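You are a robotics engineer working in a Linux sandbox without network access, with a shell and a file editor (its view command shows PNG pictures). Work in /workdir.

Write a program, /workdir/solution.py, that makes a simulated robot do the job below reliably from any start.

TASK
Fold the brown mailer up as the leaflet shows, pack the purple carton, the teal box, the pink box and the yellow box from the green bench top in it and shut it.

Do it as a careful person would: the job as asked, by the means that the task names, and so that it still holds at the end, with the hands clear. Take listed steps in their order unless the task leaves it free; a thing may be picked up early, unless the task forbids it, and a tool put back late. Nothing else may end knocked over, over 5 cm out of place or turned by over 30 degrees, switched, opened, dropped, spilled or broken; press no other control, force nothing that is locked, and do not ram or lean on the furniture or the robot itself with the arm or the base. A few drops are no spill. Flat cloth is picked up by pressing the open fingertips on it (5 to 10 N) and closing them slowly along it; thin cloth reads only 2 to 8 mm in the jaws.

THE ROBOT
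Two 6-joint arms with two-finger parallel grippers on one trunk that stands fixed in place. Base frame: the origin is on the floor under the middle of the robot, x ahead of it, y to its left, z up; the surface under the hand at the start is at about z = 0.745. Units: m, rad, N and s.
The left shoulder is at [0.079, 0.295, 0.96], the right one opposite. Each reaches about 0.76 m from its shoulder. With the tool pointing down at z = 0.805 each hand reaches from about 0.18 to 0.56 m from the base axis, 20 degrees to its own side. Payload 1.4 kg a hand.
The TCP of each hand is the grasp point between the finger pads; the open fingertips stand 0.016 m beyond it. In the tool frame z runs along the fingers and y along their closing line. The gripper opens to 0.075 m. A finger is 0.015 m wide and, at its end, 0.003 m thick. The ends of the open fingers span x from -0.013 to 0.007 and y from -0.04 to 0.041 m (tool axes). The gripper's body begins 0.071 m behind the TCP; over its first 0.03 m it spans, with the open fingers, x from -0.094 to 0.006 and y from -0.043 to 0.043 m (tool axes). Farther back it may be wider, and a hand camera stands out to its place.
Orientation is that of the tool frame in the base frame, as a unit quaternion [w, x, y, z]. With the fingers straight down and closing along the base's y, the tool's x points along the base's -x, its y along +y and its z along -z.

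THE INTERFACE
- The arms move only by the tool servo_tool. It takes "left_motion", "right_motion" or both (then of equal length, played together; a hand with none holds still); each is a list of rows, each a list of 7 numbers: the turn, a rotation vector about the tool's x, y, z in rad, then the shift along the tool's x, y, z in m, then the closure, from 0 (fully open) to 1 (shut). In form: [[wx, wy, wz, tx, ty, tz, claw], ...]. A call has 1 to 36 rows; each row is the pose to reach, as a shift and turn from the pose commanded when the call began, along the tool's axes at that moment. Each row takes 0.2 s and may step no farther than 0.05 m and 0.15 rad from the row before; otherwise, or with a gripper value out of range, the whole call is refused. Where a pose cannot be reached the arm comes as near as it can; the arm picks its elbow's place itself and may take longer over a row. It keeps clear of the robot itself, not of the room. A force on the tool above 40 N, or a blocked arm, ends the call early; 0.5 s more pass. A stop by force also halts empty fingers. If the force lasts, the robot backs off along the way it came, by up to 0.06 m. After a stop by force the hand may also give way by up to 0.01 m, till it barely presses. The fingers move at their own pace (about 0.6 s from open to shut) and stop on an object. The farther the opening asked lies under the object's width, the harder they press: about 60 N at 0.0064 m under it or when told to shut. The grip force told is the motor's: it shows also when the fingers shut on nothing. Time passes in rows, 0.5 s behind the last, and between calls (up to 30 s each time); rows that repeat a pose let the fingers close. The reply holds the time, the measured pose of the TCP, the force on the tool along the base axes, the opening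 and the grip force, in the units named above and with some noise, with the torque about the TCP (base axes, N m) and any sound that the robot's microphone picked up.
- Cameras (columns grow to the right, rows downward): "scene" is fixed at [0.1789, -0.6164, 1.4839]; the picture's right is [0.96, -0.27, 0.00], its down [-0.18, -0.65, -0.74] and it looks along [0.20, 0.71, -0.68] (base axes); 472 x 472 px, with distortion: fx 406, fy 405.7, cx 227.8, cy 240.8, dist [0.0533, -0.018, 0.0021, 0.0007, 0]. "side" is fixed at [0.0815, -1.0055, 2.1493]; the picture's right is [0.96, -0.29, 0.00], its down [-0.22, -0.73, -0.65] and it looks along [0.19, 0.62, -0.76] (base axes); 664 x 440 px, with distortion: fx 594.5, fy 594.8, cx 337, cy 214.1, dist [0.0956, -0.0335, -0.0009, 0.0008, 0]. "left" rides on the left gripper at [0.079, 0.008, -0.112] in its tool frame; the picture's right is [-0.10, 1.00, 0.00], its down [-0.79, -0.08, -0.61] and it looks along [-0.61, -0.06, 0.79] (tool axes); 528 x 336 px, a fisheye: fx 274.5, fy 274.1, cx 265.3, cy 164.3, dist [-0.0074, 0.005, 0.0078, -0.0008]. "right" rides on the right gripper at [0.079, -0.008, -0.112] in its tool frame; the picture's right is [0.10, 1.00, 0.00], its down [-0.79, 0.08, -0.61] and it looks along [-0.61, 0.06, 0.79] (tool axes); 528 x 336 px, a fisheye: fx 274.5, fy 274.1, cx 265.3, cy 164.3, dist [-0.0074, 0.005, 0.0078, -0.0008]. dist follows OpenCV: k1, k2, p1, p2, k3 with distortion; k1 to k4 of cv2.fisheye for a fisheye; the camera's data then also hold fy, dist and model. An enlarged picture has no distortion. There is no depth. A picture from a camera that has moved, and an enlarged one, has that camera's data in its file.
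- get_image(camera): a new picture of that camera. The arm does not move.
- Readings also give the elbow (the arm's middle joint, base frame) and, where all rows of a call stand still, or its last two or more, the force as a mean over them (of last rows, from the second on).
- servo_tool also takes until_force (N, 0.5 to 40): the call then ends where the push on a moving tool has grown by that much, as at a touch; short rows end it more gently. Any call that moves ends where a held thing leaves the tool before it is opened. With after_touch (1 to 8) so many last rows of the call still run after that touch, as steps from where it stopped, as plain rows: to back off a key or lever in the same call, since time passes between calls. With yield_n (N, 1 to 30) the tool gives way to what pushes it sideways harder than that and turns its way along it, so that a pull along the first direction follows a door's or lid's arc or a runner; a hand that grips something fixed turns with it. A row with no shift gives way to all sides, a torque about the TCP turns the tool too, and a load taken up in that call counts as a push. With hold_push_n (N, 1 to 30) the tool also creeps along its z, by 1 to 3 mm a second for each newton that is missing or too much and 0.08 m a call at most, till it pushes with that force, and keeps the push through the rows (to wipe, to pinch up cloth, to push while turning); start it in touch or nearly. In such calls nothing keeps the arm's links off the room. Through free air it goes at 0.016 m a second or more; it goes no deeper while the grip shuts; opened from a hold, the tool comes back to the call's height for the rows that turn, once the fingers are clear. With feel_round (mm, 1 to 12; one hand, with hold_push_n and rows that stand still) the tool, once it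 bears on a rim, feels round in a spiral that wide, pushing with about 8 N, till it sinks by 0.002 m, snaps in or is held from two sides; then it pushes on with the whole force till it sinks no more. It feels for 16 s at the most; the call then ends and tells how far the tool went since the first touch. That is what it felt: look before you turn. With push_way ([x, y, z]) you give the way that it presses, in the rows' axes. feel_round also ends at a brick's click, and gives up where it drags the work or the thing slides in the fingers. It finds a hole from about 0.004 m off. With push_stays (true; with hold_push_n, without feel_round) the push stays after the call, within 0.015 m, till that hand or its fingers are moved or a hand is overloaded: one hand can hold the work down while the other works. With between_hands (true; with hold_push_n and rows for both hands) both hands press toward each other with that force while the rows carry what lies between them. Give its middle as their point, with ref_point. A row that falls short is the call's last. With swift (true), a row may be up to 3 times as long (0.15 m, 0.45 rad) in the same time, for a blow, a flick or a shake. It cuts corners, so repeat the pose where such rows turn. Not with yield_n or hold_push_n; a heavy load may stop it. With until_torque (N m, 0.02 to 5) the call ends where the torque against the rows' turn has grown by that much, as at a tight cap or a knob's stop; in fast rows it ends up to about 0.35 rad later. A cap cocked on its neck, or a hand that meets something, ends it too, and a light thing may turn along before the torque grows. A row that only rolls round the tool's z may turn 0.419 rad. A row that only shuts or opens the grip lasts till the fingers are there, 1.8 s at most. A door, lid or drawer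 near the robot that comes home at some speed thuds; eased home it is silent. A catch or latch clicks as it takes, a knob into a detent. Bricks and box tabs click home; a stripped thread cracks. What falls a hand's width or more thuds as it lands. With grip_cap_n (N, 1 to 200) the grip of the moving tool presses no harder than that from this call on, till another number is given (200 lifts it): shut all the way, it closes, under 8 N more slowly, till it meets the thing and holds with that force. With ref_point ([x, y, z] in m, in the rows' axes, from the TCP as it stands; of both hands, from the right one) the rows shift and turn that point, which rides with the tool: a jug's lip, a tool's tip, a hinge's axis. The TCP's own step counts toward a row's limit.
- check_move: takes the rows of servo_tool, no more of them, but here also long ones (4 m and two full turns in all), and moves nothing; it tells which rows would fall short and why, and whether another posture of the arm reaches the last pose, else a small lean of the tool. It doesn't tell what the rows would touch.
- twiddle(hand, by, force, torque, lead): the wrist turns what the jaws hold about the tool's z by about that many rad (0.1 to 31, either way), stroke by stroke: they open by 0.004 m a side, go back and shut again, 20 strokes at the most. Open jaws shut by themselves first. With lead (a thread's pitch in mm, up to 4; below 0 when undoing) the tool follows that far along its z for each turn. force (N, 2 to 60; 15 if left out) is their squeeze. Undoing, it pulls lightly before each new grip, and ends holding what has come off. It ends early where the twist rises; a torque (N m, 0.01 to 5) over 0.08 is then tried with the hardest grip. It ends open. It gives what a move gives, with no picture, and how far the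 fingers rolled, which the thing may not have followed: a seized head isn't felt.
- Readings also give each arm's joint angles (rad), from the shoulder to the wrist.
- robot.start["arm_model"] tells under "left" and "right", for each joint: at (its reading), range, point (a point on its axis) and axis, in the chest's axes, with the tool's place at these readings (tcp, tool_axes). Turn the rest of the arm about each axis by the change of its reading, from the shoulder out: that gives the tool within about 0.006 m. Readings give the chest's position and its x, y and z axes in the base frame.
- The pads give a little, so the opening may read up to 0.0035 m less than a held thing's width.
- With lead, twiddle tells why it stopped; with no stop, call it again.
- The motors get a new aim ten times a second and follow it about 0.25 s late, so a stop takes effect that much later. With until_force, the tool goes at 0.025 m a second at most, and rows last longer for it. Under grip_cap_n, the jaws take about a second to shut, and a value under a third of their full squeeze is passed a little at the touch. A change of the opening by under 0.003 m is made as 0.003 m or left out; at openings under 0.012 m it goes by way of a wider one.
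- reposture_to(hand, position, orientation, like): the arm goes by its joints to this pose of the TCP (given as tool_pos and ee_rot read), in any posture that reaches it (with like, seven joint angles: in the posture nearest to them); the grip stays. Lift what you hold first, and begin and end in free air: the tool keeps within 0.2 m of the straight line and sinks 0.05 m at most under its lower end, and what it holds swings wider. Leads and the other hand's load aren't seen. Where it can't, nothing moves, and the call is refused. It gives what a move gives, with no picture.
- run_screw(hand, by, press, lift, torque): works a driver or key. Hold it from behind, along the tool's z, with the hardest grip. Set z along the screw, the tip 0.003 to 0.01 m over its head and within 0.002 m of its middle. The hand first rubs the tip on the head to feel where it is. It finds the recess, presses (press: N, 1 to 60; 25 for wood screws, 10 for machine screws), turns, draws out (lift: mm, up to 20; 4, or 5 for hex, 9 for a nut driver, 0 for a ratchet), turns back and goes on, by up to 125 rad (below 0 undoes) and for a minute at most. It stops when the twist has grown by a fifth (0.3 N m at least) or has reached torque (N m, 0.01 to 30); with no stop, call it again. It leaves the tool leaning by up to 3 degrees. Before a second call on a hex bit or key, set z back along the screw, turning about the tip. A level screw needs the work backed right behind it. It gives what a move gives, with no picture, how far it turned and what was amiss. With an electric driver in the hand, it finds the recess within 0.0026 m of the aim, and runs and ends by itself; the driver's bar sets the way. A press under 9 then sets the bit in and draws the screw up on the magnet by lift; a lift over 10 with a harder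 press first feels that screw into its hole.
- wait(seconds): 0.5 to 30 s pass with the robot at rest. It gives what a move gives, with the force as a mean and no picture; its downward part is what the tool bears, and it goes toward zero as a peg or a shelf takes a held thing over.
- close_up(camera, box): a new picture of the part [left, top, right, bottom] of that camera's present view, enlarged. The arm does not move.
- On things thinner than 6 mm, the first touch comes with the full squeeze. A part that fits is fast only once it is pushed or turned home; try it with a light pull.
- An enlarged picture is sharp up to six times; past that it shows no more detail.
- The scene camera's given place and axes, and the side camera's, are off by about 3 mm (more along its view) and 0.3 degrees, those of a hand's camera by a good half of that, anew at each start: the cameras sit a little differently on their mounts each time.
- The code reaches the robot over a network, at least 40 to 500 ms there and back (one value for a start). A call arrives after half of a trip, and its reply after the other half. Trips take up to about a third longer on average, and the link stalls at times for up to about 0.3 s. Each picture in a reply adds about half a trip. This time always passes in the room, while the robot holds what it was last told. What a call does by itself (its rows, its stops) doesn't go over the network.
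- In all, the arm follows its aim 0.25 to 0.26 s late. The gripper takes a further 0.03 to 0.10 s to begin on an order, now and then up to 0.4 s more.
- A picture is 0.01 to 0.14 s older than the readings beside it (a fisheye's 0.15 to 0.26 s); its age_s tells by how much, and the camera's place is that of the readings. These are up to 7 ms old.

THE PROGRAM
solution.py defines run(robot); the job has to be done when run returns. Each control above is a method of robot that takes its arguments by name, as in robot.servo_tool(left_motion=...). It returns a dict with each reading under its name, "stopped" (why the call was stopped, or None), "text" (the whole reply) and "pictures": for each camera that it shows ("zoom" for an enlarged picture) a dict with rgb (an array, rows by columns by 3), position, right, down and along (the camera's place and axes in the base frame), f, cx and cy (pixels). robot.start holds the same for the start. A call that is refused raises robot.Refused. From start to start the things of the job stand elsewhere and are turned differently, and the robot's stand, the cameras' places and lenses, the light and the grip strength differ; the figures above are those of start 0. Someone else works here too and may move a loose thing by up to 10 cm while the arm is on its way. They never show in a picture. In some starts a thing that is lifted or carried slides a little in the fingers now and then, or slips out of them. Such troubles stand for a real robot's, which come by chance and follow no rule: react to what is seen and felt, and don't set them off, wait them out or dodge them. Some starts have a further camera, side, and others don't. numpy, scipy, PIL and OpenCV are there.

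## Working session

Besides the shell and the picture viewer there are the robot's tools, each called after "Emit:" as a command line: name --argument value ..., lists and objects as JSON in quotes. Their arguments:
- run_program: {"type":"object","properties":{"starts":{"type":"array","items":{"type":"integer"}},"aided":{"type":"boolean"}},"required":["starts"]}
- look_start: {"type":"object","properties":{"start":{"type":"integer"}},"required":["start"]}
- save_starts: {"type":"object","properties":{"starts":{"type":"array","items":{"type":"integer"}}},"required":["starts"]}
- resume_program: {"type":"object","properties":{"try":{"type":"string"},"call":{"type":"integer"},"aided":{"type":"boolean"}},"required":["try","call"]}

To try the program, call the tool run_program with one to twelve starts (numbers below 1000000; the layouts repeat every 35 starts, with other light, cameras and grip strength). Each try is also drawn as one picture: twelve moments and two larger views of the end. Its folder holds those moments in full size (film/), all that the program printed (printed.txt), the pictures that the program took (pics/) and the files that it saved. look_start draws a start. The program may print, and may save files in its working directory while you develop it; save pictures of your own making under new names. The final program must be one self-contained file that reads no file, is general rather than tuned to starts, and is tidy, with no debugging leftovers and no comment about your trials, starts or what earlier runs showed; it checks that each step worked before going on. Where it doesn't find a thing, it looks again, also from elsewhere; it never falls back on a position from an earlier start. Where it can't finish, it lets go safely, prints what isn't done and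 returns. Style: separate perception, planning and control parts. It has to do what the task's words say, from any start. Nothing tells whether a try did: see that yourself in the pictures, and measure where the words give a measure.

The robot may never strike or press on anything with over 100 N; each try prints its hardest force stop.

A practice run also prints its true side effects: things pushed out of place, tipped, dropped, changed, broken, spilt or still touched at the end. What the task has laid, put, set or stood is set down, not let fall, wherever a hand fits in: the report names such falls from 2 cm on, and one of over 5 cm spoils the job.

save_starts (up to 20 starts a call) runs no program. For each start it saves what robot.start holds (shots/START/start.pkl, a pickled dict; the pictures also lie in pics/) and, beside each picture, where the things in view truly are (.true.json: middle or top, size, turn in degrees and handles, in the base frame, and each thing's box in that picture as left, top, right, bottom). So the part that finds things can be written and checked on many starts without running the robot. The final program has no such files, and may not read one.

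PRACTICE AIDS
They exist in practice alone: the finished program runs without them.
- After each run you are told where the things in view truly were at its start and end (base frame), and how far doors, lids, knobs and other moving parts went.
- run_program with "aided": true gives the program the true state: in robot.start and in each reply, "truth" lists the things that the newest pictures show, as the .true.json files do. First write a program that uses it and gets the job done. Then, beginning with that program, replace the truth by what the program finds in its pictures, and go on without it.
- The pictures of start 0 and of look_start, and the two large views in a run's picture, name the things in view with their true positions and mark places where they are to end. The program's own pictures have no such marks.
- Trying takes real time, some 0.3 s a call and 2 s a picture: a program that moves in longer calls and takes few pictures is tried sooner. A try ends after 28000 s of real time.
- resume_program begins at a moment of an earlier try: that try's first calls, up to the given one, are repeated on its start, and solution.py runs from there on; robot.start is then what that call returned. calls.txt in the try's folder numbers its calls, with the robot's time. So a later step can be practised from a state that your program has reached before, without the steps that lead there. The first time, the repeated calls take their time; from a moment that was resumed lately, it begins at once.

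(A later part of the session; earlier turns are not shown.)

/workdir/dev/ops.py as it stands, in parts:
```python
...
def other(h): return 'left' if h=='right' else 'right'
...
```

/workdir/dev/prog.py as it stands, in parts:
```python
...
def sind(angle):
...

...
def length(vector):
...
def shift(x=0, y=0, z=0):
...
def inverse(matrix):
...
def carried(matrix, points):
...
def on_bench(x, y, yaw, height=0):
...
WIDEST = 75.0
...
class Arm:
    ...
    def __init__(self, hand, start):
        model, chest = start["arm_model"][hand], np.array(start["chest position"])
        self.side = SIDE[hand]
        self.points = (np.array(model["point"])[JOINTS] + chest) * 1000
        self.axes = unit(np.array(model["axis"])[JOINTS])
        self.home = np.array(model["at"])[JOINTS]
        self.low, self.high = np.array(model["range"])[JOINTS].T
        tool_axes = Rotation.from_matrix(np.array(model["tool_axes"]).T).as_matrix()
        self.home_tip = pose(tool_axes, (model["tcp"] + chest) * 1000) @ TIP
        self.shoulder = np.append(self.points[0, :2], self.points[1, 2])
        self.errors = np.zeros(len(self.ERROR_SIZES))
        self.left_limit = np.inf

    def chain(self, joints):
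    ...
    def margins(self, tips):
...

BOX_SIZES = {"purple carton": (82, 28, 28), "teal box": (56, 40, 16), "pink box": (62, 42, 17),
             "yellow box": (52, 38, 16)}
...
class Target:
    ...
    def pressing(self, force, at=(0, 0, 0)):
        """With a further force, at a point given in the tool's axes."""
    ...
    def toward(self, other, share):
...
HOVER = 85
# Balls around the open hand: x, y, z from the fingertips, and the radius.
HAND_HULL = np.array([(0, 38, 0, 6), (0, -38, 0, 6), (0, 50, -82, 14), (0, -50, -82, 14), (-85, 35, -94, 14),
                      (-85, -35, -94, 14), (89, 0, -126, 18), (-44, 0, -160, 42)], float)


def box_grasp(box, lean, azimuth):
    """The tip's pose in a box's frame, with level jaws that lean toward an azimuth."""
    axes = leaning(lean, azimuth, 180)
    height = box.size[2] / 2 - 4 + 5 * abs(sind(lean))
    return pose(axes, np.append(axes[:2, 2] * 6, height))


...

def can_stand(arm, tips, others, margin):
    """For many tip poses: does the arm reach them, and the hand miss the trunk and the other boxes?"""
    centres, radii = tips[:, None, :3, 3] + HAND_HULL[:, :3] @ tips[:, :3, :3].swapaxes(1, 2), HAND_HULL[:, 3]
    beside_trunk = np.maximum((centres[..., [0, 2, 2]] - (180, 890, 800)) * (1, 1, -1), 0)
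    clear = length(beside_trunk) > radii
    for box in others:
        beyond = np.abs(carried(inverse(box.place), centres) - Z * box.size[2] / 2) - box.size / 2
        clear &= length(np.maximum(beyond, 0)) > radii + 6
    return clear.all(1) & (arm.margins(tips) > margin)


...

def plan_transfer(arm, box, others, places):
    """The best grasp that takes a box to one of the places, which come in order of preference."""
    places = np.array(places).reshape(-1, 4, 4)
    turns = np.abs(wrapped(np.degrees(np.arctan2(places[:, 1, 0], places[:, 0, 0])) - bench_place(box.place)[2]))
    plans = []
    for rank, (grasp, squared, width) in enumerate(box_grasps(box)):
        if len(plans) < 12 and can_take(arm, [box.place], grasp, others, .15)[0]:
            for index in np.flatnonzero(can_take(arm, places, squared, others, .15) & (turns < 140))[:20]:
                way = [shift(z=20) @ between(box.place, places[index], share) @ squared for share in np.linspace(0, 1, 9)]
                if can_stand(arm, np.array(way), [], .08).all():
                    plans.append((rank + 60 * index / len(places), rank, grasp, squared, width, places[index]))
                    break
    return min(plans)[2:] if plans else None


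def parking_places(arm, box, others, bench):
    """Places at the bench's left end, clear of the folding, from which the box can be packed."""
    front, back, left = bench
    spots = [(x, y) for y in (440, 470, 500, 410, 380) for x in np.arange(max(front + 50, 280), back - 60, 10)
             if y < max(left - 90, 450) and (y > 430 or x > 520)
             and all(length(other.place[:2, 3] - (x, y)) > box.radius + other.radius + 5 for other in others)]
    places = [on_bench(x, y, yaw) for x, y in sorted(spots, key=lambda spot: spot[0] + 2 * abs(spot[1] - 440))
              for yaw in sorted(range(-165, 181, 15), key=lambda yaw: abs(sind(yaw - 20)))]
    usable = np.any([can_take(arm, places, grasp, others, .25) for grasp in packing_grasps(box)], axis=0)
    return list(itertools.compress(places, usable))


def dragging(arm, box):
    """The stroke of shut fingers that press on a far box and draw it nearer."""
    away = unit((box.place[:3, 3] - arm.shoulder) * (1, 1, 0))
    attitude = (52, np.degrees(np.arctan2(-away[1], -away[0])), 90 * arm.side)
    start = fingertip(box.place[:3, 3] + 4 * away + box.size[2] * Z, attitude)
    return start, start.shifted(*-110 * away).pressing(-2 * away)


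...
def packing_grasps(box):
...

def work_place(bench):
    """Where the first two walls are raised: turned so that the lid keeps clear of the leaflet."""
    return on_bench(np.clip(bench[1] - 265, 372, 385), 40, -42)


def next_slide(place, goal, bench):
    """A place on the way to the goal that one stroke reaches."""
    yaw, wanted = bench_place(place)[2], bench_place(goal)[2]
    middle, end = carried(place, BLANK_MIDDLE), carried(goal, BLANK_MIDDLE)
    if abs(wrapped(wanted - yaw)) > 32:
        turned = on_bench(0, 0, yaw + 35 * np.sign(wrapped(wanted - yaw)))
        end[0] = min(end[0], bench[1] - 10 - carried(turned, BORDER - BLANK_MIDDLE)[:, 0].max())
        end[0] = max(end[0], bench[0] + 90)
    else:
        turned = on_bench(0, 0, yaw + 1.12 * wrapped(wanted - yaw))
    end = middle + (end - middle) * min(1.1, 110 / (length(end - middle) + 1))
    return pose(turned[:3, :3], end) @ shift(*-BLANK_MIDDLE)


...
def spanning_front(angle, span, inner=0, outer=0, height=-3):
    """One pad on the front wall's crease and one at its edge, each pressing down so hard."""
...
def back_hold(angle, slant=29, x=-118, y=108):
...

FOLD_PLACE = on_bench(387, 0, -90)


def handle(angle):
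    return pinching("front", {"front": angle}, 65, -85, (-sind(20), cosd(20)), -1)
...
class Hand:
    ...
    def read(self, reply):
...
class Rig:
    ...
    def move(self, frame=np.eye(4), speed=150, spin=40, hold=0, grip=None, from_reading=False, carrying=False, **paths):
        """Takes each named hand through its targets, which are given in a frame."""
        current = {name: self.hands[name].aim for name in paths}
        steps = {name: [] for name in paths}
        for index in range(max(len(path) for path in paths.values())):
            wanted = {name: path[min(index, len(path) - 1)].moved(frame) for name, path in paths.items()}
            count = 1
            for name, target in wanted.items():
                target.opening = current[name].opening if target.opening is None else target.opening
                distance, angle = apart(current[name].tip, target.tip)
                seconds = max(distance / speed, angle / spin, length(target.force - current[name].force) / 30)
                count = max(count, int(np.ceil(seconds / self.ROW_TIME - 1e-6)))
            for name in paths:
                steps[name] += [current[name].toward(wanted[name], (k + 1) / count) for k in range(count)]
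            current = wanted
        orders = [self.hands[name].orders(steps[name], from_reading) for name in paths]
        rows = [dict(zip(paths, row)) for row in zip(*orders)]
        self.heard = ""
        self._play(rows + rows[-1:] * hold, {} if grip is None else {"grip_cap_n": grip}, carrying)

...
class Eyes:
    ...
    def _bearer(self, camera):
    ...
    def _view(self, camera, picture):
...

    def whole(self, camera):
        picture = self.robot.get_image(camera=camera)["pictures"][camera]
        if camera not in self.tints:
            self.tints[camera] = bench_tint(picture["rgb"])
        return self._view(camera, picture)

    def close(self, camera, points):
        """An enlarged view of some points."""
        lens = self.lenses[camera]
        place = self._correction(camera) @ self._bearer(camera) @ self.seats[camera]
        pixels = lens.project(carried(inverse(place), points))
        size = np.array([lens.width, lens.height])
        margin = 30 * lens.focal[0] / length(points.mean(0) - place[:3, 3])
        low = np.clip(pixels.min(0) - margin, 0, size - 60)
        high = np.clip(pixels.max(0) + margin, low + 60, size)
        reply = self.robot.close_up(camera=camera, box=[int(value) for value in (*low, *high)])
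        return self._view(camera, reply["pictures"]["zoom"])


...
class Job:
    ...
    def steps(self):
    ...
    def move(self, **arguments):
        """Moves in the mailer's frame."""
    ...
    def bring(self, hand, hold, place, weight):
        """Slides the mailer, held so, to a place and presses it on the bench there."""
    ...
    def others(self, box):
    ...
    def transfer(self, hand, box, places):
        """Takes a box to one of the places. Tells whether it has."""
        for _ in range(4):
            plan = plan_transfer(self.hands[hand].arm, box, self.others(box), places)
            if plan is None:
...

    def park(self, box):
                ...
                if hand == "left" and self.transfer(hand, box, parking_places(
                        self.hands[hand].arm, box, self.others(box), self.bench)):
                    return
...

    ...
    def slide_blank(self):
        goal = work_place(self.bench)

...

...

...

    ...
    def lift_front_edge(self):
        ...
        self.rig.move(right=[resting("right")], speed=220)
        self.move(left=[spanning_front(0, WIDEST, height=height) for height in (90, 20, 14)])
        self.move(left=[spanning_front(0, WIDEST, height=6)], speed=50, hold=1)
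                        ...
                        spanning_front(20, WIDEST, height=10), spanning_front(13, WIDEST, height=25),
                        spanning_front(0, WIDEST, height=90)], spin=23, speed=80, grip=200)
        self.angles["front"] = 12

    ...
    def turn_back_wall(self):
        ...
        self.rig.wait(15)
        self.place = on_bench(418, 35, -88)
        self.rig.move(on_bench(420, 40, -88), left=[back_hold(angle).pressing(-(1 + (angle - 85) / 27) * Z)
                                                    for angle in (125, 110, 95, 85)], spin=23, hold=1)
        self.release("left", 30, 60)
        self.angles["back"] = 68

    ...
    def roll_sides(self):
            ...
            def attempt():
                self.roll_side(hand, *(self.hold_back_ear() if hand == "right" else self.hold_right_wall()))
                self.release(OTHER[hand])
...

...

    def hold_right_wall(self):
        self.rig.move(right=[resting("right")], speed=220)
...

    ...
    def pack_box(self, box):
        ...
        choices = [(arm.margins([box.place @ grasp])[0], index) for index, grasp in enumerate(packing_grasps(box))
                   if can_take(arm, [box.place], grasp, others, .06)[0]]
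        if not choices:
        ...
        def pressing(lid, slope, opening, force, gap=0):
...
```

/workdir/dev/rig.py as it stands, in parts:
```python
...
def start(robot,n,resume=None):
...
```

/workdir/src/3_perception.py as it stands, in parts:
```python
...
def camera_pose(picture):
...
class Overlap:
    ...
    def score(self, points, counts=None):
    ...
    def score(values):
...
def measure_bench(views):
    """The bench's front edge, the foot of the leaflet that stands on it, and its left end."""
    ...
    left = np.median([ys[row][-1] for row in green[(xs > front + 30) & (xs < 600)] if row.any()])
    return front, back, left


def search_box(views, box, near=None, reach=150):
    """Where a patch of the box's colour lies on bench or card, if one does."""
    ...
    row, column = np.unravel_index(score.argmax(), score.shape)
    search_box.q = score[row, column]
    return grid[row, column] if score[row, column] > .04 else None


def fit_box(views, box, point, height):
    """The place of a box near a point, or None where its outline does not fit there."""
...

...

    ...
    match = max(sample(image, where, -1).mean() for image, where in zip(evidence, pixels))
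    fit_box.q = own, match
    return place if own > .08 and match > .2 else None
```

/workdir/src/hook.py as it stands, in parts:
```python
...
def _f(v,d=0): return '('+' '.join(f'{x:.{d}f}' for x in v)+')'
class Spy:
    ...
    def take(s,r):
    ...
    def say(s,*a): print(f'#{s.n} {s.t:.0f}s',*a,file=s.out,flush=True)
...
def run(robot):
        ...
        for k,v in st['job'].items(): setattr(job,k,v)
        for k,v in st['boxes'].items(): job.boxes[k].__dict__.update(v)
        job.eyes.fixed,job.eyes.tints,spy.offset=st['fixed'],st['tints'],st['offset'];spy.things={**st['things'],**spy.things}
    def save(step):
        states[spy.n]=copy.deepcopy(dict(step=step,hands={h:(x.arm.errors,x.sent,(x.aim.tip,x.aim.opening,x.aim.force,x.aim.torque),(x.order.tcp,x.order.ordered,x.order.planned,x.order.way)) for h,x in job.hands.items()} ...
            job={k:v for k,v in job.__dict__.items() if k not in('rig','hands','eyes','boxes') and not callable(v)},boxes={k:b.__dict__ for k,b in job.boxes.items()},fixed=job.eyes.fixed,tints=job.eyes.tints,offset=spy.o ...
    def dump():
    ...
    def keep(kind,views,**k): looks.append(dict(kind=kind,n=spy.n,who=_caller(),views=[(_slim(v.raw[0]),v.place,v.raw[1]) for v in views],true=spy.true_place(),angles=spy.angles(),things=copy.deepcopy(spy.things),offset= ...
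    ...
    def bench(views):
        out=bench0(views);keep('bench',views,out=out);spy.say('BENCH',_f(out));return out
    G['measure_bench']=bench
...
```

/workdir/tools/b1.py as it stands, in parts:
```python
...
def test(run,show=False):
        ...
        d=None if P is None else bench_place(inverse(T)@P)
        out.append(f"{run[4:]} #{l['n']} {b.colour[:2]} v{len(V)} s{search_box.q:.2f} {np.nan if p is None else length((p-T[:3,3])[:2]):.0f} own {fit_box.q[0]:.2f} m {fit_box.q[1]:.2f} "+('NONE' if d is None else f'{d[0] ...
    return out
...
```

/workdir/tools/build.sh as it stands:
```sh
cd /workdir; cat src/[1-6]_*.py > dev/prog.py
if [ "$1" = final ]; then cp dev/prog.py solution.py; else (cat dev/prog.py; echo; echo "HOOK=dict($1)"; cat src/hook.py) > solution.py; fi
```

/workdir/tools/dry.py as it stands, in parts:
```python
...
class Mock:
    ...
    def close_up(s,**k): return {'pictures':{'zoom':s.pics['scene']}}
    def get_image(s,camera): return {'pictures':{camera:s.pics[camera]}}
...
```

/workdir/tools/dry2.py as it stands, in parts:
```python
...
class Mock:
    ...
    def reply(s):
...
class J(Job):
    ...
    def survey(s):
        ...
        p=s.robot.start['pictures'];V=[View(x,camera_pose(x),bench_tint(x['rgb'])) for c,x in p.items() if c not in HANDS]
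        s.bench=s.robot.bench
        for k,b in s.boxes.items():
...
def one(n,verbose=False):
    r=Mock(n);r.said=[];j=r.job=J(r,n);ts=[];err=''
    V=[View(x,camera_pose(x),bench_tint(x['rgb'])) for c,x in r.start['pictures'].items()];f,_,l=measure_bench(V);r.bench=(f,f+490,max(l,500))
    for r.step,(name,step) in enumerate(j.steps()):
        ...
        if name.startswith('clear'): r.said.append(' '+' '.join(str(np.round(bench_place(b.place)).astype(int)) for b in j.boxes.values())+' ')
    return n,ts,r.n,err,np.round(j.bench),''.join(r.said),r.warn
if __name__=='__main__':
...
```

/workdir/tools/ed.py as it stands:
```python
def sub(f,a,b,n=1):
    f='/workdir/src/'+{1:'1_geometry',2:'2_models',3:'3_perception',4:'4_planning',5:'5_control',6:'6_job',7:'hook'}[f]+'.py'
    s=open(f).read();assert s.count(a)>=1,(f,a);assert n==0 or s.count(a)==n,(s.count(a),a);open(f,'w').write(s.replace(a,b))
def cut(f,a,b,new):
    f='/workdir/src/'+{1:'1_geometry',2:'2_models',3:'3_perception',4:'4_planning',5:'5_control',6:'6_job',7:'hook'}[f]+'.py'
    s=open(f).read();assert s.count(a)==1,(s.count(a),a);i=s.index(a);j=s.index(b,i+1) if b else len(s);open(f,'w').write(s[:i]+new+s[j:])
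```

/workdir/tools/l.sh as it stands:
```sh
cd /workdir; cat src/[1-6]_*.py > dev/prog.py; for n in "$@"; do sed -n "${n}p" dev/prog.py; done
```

```bash
cd /workdir; python3 - <<'E'
import sys; sys.path.insert(0,'tools')
from ed import *
sub(3,"    search_box.q = score[row, column]\n","")
sub(3,"    fit_box.q = own, match\n","")
sub(5,'''    def whole(self, camera):
        picture = self.robot.get_image(camera=camera)["pictures"][camera]
''','''    def _steady(self, camera, take):
        """A picture that was taken after the camera had come to rest."""
        position = (self._bearer(camera) @ self.seats[camera])[:3, 3]
        for _ in range(3):
            picture, before = take(), position
            position = camera_pose(picture)[:3, 3]
            if length(position - before) < 1.2:
                break
        return picture

    def whole(self, camera):
        picture = self._steady(camera, lambda: self.robot.get_image(camera=camera)["pictures"][camera])
''')
sub(5,'''        reply = self.robot.close_up(camera=camera, box=[int(value) for value in (*low, *high)])
        return self._view(camera, reply["pictures"]["zoom"])
''','''        box = [int(value) for value in (*low, *high)]
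        return self._view(camera, self._steady(camera, lambda: self.robot.close_up(camera=camera, box=box)["pictures"]["zoom"]))
''')
sub(5,'''                steps[name] += [current[name].toward(wanted[name], (k + 1) / count) for k in range(count)]
''','''                steps[name] += [current[name].toward(wanted[name], share) for share in shares]
''')
sub(5,'''            for name in paths:
                steps[name] +=''','''            shares = np.arange(1, count + 1) / count
            if hold and index == last and count > 2 and speed >= 130:       # eased, so that the arm does not swing
                shares = np.insert(shares, -1, 1 - .3 / count)
            for name in paths:
                steps[name] +=''')
sub(5,'''        for index in range(max(len(path) for path in paths.values())):
''','''        last = max(len(path) for path in paths.values()) - 1
        for index in range(last + 1):
''')
# bench
sub(2,'''BOX_SIZES = {''','''class Bench:
    """The room on the bench. A window sill stands out over its left end."""

    SILL_DEPTH, SILL_UNDERSIDE = 62, 855

    def __init__(self, front, back, left):
        self.front, self.back, self.left = front, back, left
        self.middle = float(np.clip(left - 570, -70, 0))
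        # For the first two walls the blank is turned, so that its lid keeps clear of the leaflet.
        self.raising_place = on_bench(np.clip(back - 265, 372, 385), self.middle + 40, -42)
        self.folding_place = on_bench(387, self.middle, -90)


BOX_SIZES = {''')
sub(2,"        self.left_limit = np.inf\n","")
sub(3,"    return front, back, left\n","    return Bench(front, back, left)\n")
cut(4,"HAND_HULL = ","\n\n\ndef box_grasp(",'''HAND_HULL = np.array([(0, 38, 0, 6), (0, -38, 0, 6), (0, 50, -82, 14), (0, -50, -82, 14), (-85, 35, -94, 14),
                      (-85, -35, -94, 14), (89, 0, -126, 18), (-44, 0, -160, 42), (-44, 0, -200, 48)], float)''')
cut(4,"def can_stand(","def plan_transfer",'''def can_stand(arm, tips, bench, others, margin):
    """For many tip poses: does the arm reach them, and the hand miss trunk, sill and other boxes?"""
    centres, radii = tips[:, None, :3, 3] + HAND_HULL[:, :3] @ tips[:, :3, :3].swapaxes(1, 2), HAND_HULL[:, 3]
    beside_trunk = np.maximum((centres[..., [0, 2, 2]] - (180, 890, 800)) * (1, 1, -1), 0)
    clear = length(beside_trunk) > radii
    clear &= centres[..., 1] + radii < bench.left - bench.SILL_DEPTH * (centres[..., 2] + radii > bench.SILL_UNDERSIDE)
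    for box in others:
        beyond = np.abs(carried(inverse(box.place), centres) - Z * box.size[2] / 2) - box.size / 2
        clear &= length(np.maximum(beyond, 0)) > radii + 6
    return clear.all(1) & (arm.margins(tips) > margin)


def can_take(arm, places, grasp, bench, others, margin):
    """For many places of a box: can the hand come down to this grasp on it?"""
    tips = np.array(places).reshape(-1, 4, 4) @ grasp
    return np.all([can_stand(arm, tips @ shift(z=-back), bench, others, margin) for back in (0, 40, HOVER)], axis=0)


''')
sub(4,"def plan_transfer(arm, box, others, places):","def plan_transfer(arm, box, bench, others, places):")
sub(4,"grasp, others, .15)[0]","grasp, bench, others, .15)[0]")
sub(4,"squared, others, .15)","squared, bench, others, .15)")
sub(4,"np.array(way), [], .08)","np.array(way), bench, [], .08)")
cut(4,"def parking_places","def dragging",'''def parking_places(arm, box, bench, others):
    """Places at the bench's left end, clear of the folding, from which the box can be packed."""
    row = bench.middle + 440
    spots = [(x, row + y) for y in (0, 30, 60, -30, -60) for x in np.arange(max(bench.front + 50, 280), bench.back - 60, 10)
             if (y >= 0 or x > 520)
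             and all(length(other.place[:2, 3] - (x, row + y)) > box.radius + other.radius + 5 for other in others)]
    places = [on_bench(x, y, yaw) for x, y in sorted(spots, key=lambda spot: spot[0] + 2 * abs(spot[1] - row))
              for yaw in sorted(range(-165, 181, 15), key=lambda yaw: abs(sind(yaw - 20)))]
    usable = np.any([can_take(arm, places, grasp, bench, others, .25) for grasp in packing_grasps(box)], axis=0)
    return list(itertools.compress(places, usable))


''')
cut(4,"def work_place","def next_slide","")
sub(4,"bench[1]","bench.back");sub(4,"bench[0]","bench.front",2)
sub(4,"FOLD_PLACE = on_bench(387, 0, -90)\n\n\n","")
sub(6,"work_place(self.bench)","self.bench.raising_place",2)
sub(6,"FOLD_PLACE","self.bench.folding_place",0)
sub(6,"arm, box, self.others(box), places)","arm, box, self.bench, self.others(box), places)")
sub(6,"arm, box, self.others(box), self.bench))","arm, box, self.bench, self.others(box)))")
sub(6,"grasp, others, .06)","grasp, self.bench, others, .06)")
sub(6,'''        self.place = on_bench(418, 35, -88)
        self.rig.move(on_bench(420, 40, -88), left=[back_hold(angle).pressing(-(1 + (angle - 85) / 27) * Z)
                                                    for angle in (125, 110, 95, 85)], spin=23, hold=1)
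''','''        self.place = on_bench(420, start[1, 3], -88)
        self.move(left=[back_hold(angle).pressing(-(1 + (angle - 85) / 27) * Z) for angle in (125, 110, 95, 85)],
                  spin=23, hold=1)
''')
sub(7,"keep('bench',views,out=out);spy.say('BENCH',_f(out))","keep('bench',views);spy.say('BENCH',_f((out.front,out.back,out.left)))")
sub(7,"job={k:v for k,v in job.__dict__.items() if k not in('rig','hands','eyes','boxes') and not callable(v)}","bench=job.bench and (job.bench.front,job.bench.back,job.bench.left),job={k:v for k,v in job.__dict__.items() if k not in('rig','hands','eyes','boxes','bench') and not callable(v)}")
sub(7,"        for k,v in st['boxes'].items()","        job.bench=st['bench'] and Bench(*st['bench'])\n        for k,v in st['boxes'].items()")
s=open('tools/dry2.py').read()
s=s.replace("f,_,l=measure_bench(V);r.bench=(f,f+490,max(l,500))","B=measure_bench(V);f,l=B.front,B.left;r.bench=(f,f+490,max(l,500))").replace("s.bench=s.robot.bench","s.bench=Bench(*s.robot.bench)").replace("np.round(j.bench)","np.round(r.bench)")
open('tools/dry2.py','w').write(s)
E
sed -i 's/s{search_box.q:.2f} //; s/ own {fit_box.q\[0\]:.2f} m {fit_box.q\[1\]:.2f}//' tools/b1.py; sh tools/l.sh; time python3 -u tools/dry2.py 19 22 21 9 18 14 5 2 | cut -c1-230
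```

```text
Trying again: reach lift_front_edge:1615/attempt:1604 side -1 tip [ 368. -135.  837.] z [ 0.15 -0.09 -0.98] q [0.96 1.31 0.24 1.43 1.64 0.18] m -0.20.
Trying again: reach lift_front_edge:1615/attempt:1604 side -1 tip [ 368. -135.  837.] z [ 0.15 -0.09 -0.98] q [0.96 1.31 0.24 1.43 1.64 0.18] m -0.20.
Trying again: reach lift_front_edge:1615/attempt:1604 side -1 tip [ 368. -135.  837.] z [ 0.15 -0.09 -0.98] q [0.96 1.31 0.24 1.43 1.64 0.18] m -0.20.
Trying again: reach lift_front_edge:1615/attempt:1604 side -1 tip [ 368. -131.  837.] z [ 0.15 -0.09 -0.98] q [0.96 1.31 0.24 1.43 1.64 0.18] m -0.20.
Trying again: reach lift_front_edge:1615/attempt:1604 side -1 tip [ 368. -135.  837.] z [ 0.15 -0.09 -0.98] q [0.96 1.31 0.24 1.43 1.64 0.18] m -0.20.
Trying again: reach lift_front_edge:1615/attempt:1604 side -1 tip [ 368. -131.  837.] z [ 0.15 -0.09 -0.98] q [0.96 1.31 0.24 1.43 1.64 0.18] m -0.20.
Trying again: reach lift_front_edge:1615/attempt:1604 side -1 tip [ 368. -135.  837.] z [ 0.15 -0.09 -0.98] q [0.96 1.31 0.24 1.43 1.64 0.18] m -0.20.
Trying again: reach lift_front_edge:1615/attempt:1604 side -1 tip [ 368. -131.  837.] z [ 0.15 -0.09 -0.98] q [0.96 1.31 0.24 1.43 1.64 0.18] m -0.20.
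Trying again: reach lift_front_edge:1615/attempt:1604 side -1 tip [ 368. -135.  837.] z [ 0.15 -0.09 -0.98] q [0.96 1.31 0.24 1.43 1.64 0.18] m -0.20.
Trying again: reach lift_front_edge:1615/attempt:1604 side -1 tip [ 368. -131.  837.] z [ 0.15 -0.09 -0.98] q [0.96 1.31 0.24 1.43 1.64 0.18] m -0.20.
Trying again: reach lift_front_edge:1615/attempt:1604 side -1 tip [ 368. -135.  837.] z [ 0.15 -0.09 -0.98] q [0.96 1.31 0.24 1.43 1.64 0.18] m -0.20.
Trying again: reach lift_front_edge:1615/attempt:1604 side -1 tip [ 368. -131.  837.] z [ 0.15 -0.09 -0.98] q [0.96 1.31 0.24 1.43 1.64 0.18] m -0.20.
Trying again: reach lift_front_edge:1615/attempt:1604 side -1 tip [ 368. -135.  837.] z [ 0.15 -0.09 -0.98] q [0.96 1.31 0.24 1.43 1.64 0.18] m -0.20.
Trying again: reach lift_front_edge:1615/attempt:1604 side -1 tip [ 368. -131.  837.] z [ 0.15 -0.09 -0.98] q [0.96 1.31 0.24 1.43 1.64 0.18] m -0.20.
Trying again: reach lift_front_edge:1615/attempt:1604 side -1 tip [ 368. -135.  837.] z [ 0.15 -0.09 -0.98] q [0.96 1.31 0.24 1.43 1.64 0.18] m -0.20.
Trying again: reach lift_front_edge:1615/attempt:1604 side -1 tip [ 368. -131.  837.] z [ 0.15 -0.09 -0.98] q [0.96 1.31 0.24 1.43 1.64 0.18] m -0.20.
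Trying again: reach lift_front_edge:1615/attempt:1604 side -1 tip [ 368. -131.  837.] z [ 0.15 -0.09 -0.98] q [0.96 1.31 0.24 1.43 1.64 0.18] m -0.20.
Trying again: reach lift_front_edge:1615/attempt:1604 side -1 tip [ 368. -131.  837.] z [ 0.15 -0.09 -0.98] q [0.96 1.31 0.24 1.43 1.64 0.18] m -0.20.
19 [51, 134] 113 [280. 770. 515.] yeLpiLteRteL<p>puRpuL [580 325  15] [520 385  15] [440 385  15] [ 360  385 -165]  raise the front wall: the front wall does not stand
22 [51, 111] 109 [285. 775. 510.] yeLpiLpuRpuLteRteL [505 380  15] [ 595  380 -165] [415 380  15] [335 380  75]  raise the front wall: the front wall does not stand
Trying again: reach lift_front_edge:1615/attempt:1604 side -1 tip [ 344. -143.  837.] z [ 0.15 -0.09 -0.98] q [1.01 1.31 0.24 1.43 1.65 0.23] m -0.20.
Trying again: reach lift_front_edge:1615/attempt:1604 side -1 tip [ 344. -143.  837.] z [ 0.15 -0.09 -0.98] q [1.01 1.31 0.24 1.43 1.65 0.23] m -0.20.
Trying again: reach lift_front_edge:1615/attempt:1604 side -1 tip [ 344. -143.  837.] z [ 0.15 -0.09 -0.98] q [1.01 1.31 0.24 1.43 1.65 0.23] m -0.20.
Trying again: reach lift_front_edge:1615/attempt:1604 side -1 tip [ 344. -143.  837.] z [ 0.15 -0.09 -0.98] q [1.01 1.31 0.24 1.43 1.65 0.23] m -0.20.
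Trying again: reach lift_front_edge:1615/attempt:1604 side -1 tip [ 344. -143.  837.] z [ 0.15 -0.09 -0.98] q [1.01 1.31 0.24 1.43 1.65 0.23] m -0.20.
Trying again: reach lift_front_edge:1615/attempt:1604 side -1 tip [ 344. -143.  837.] z [ 0.15 -0.09 -0.98] q [1.01 1.31 0.24 1.43 1.65 0.23] m -0.20.
Trying again: reach lift_front_edge:1615/attempt:1604 side -1 tip [ 358. -134.  837.] z [ 0.15 -0.1  -0.98] q [0.98 1.31 0.24 1.43 1.64 0.15] m -0.20.
Trying again: reach lift_front_edge:1615/attempt:1604 side -1 tip [ 344. -143.  837.] z [ 0.15 -0.09 -0.98] q [1.01 1.31 0.24 1.43 1.65 0.23] m -0.20.
Trying again: reach lift_front_edge:1615/attempt:1604 side -1 tip [ 358. -134.  837.] z [ 0.15 -0.1  -0.98] q [0.98 1.31 0.24 1.43 1.64 0.15] m -0.20.
Trying again: reach lift_front_edge:1615/attempt:1604 side -1 tip [ 344. -143.  837.] z [ 0.15 -0.09 -0.98] q [1.01 1.31 0.24 1.43 1.65 0.23] m -0.20.
Trying again: reach lift_front_edge:1615/attempt:1604 side -1 tip [ 344. -143.  837.] z [ 0.15 -0.09 -0.98] q [1.01 1.31 0.24 1.43 1.65 0.23] m -0.20.
Trying again: reach lift_front_edge:1615/attempt:1604 side -1 tip [ 358. -134.  837.] z [ 0.15 -0.1  -0.98] q [0.98 1.31 0.24 1.43 1.64 0.15] m -0.20.
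21 [52, 112] 114 [140. 630. 500.] piLyeLpuRpuLteRteL [450 370  15] [540 370  15] [280 370  75] [ 360  370 -165]  raise the front wall: the front wall does not stand
Trying again: reach lift_front_edge:1615/attempt:1604 side -1 tip [ 358. -134.  837.] z [ 0.15 -0.1  -0.98] q [0.98 1.31 0.24 1.43 1.64 0.15] m -0.20.
Trying again: reach lift_front_edge:1615/attempt:1604 side -1 tip [ 358. -134.  837.] z [ 0.15 -0.1  -0.98] q [0.98 1.31 0.24 1.43 1.64 0.15] m -0.20.
Trying again: reach lift_front_edge:1615/attempt:1604 side -1 tip [ 358. -134.  837.] z [ 0.15 -0.1  -0.98] q [0.98 1.31 0.24 1.43 1.64 0.15] m -0.20.
Trying again: reach lift_front_edge:1615/attempt:1604 side -1 tip [ 358. -134.  837.] z [ 0.15 -0.1  -0.98] q [0.98 1.31 0.24 1.43 1.64 0.15] m -0.20.
Trying again: reach lift_front_edge:1615/attempt:1604 side -1 tip [ 358. -134.  837.] z [ 0.15 -0.1  -0.98] q [0.98 1.31 0.24 1.43 1.64 0.15] m -0.20.
Trying again: reach lift_front_edge:1615/attempt:1604 side -1 tip [ 358. -134.  837.] z [ 0.15 -0.1  -0.98] q [0.98 1.31 0.24 1.43 1.64 0.15] m -0.20.
9 [53, 117] 114 [280. 770. 510.] piLyeLpuRpuLteRteL [530 380  15] [ 620  380 -165] [360 380  15] [440 380  15]  raise the front wall: the front wall does not stand
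18 [51, 109, 108, 60, 108, 86, 124, 109] 249 [175. 665. 540.] yeLpiLpuRpuLteRteL [ 450  410 -165] [ 540  410 -165] [360 410  45] [ 280  410 -105] puLpiLteLyeL 
14 [52, 138, 107, 60, 108, 86, 123, 109] 254 [285. 775. 550.] yeL<p>piLpuRpuLteRteL [525 420  15] [ 615  420 -165] [435 420  15] [355 420  15] puLpiLteLyeL 
5 [51, 113, 121, 60, 108, 86, 129, 109] 255 [165. 655. 545.] yeLpiLpuRpuLteRteL [480 415  15] [ 570  415 -165] [280 415  75] [390 415 -90] puLpiLteLyeL 
2 [52, 110, 121, 60, 108, 86, 124, 109] 254 [235. 725. 550.] yeLpiLpuRpuLteRteL [455 420  15] [ 545  420 -165] [ 365  420 -165] [ 285  420 -105] puLpiLteLyeL 
('body right', 'pick:1507/transfer:1534') 1 [(-1.85, 21)]
('low left', 'turn_back_wall:1680/attempt:1659') 4 [(-12.35, 18), (-12.05, 5), (-11.8, 2), (-11.79, 14)]
('low left', 'turn_back_wall:1683/attempt:1659') 4 [(-6.97, 18), (-6.74, 5), (-6.51, 2), (-6.5, 14)]
('limit right j3', 'fold_ear:1718/attempt:1700') 4 [(0.01, 5), (0.01, 18), (0.02, 2), (0.02, 14)]
('box', 'roll_side:1760/attempt:1731') 3 [(6.57, 2), (7.15, 5), (7.67, 18)]
('low left', 'draw_nearer:1487/park:1561') 1 [(-11.56, 14)]
('limit right j3', 'stroke:1591/slide_blank:1596') 1 [(0.03, 5)]
real	0m23.107s
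user	0m44.132s
sys	0m0.285s
```

```bash
cd /workdir; python3 - <<'E'
import sys; sys.path.insert(0,'tools')
from ed import *
cut(2,"        self.middle = float(np.clip(left - 570","\n\n\nBOX_SIZES",'''        aside = float(np.clip(left - 570, -70, 0))
        self.parking_row = 440 + aside
        # Where the mailer lies for each job. At first it is turned, so that its lid keeps clear of the leaflet.
        self.for_front = on_bench(np.clip(back - 265, 372, 385), 40 + aside / 3, -42)
        self.for_back = on_bench(np.clip(back - 265, 372, 385), 40 + aside, -42)
        self.for_folding = on_bench(387, 0, -90)
        self.for_left_side = on_bench(387, aside, -90)''')
sub(4,"    row = bench.middle + 440\n","    row = bench.parking_row\n")
sub(6,"goal = self.bench.raising_place","goal = self.bench.for_front")
sub(6,"self.bench.raising_place","self.bench.for_back")
sub(6,"self.bench.folding_place","self.bench.for_folding",0)
sub(6,"    def hold_right_wall(self):","    def hold_right_wall(self, place):")
sub(6,'''self.bring("right", hold, self.bench.for_folding, 8)''','''self.bring("right", hold, place, 8)''')
sub(6,'else self.hold_right_wall()))','else self.hold_right_wall(self.bench.for_left_side)))')
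sub(6,'self.hold_right_wall()','self.hold_right_wall(self.bench.for_folding)',2)
sub(6,"for height in (90, 20, 14)])","for height in (70, 20, 14)])")
sub(6,"spanning_front(0, WIDEST, height=90)]","spanning_front(0, WIDEST, height=70)]")
E
sh tools/l.sh; time python3 -u tools/dry2.py 19 22 21 9 18 14 5 2 | cut -c1-230 | uniq
```

```text
19 [51, 134, 94, 60, 108, 87, 139, 110] 255 [280. 770. 515.] yeLpiLteRteL<p>puRpuL [580 325  15] [520 385  15] [440 385  15] [ 360  385 -165] puLpiLteLyeL 
22 [51, 111, 107, 61, 108, 87, 142, 110] 256 [285. 775. 510.] yeLpiLpuRpuLteRteL [505 380  15] [ 595  380 -165] [415 380  15] [335 380  75] puLpiLteLyeL 
21 [52, 112, 108, 61, 108, 87, 141, 110] 257 [140. 630. 500.] piLyeLpuRpuLteRteL [450 370  15] [540 370  15] [280 370  75] [ 360  370 -165] puLpiLteLyeL 
9 [53, 117, 122, 61, 108, 87, 140, 110] 261 [280. 770. 510.] piLyeLpuRpuLteRteL [530 380  15] [ 620  380 -165] [360 380  15] [440 380  15] puLpiLteLyeL 
18 [51, 109, 108, 61, 108, 87, 142, 110] 256 [175. 665. 540.] yeLpiLpuRpuLteRteL [ 450  410 -165] [ 540  410 -165] [360 410  45] [ 280  410 -105] puLpiLteLyeL 
14 [52, 138, 107, 60, 108, 86, 123, 110] 254 [285. 775. 550.] yeL<p>piLpuRpuLteRteL [525 420  15] [ 615  420 -165] [435 420  15] [355 420  15] puLpiLteLyeL 
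5 [51, 113, 121, 61, 108, 87, 146, 110] 262 [165. 655. 545.] yeLpiLpuRpuLteRteL [480 415  15] [ 570  415 -165] [280 415  75] [390 415 -90] puLpiLteLyeL 
2 [52, 110, 121, 61, 108, 86, 124, 110] 254 [235. 725. 550.] yeLpiLpuRpuLteRteL [455 420  15] [ 545  420 -165] [ 365  420 -165] [ 285  420 -105] puLpiLteLyeL 
('low left', 'turn_back_wall:1683/attempt:1662') 8 [(-14.45, 21), (-13.97, 22), (-13.93, 9), (-13.68, 19)]
('low left', 'turn_back_wall:1686/attempt:1662') 8 [(-8.77, 21), (-8.34, 9), (-8.34, 22), (-8.12, 19)]
('box', 'fold_ear:1721/attempt:1703') 1 [(7.71, 19)]
('body right', 'pick:1510/transfer:1537') 1 [(-1.85, 21)]
('box', 'roll_side:1763/attempt:1734') 3 [(6.57, 2), (7.15, 5), (7.67, 18)]
('low left', 'draw_nearer:1490/park:1564') 1 [(-11.56, 14)]
real	0m32.790s
user	1m3.725s
sys	0m0.256s
```

```bash
cd /workdir; sh tools/build.sh "fix=1"
```

```text
(no output)
```

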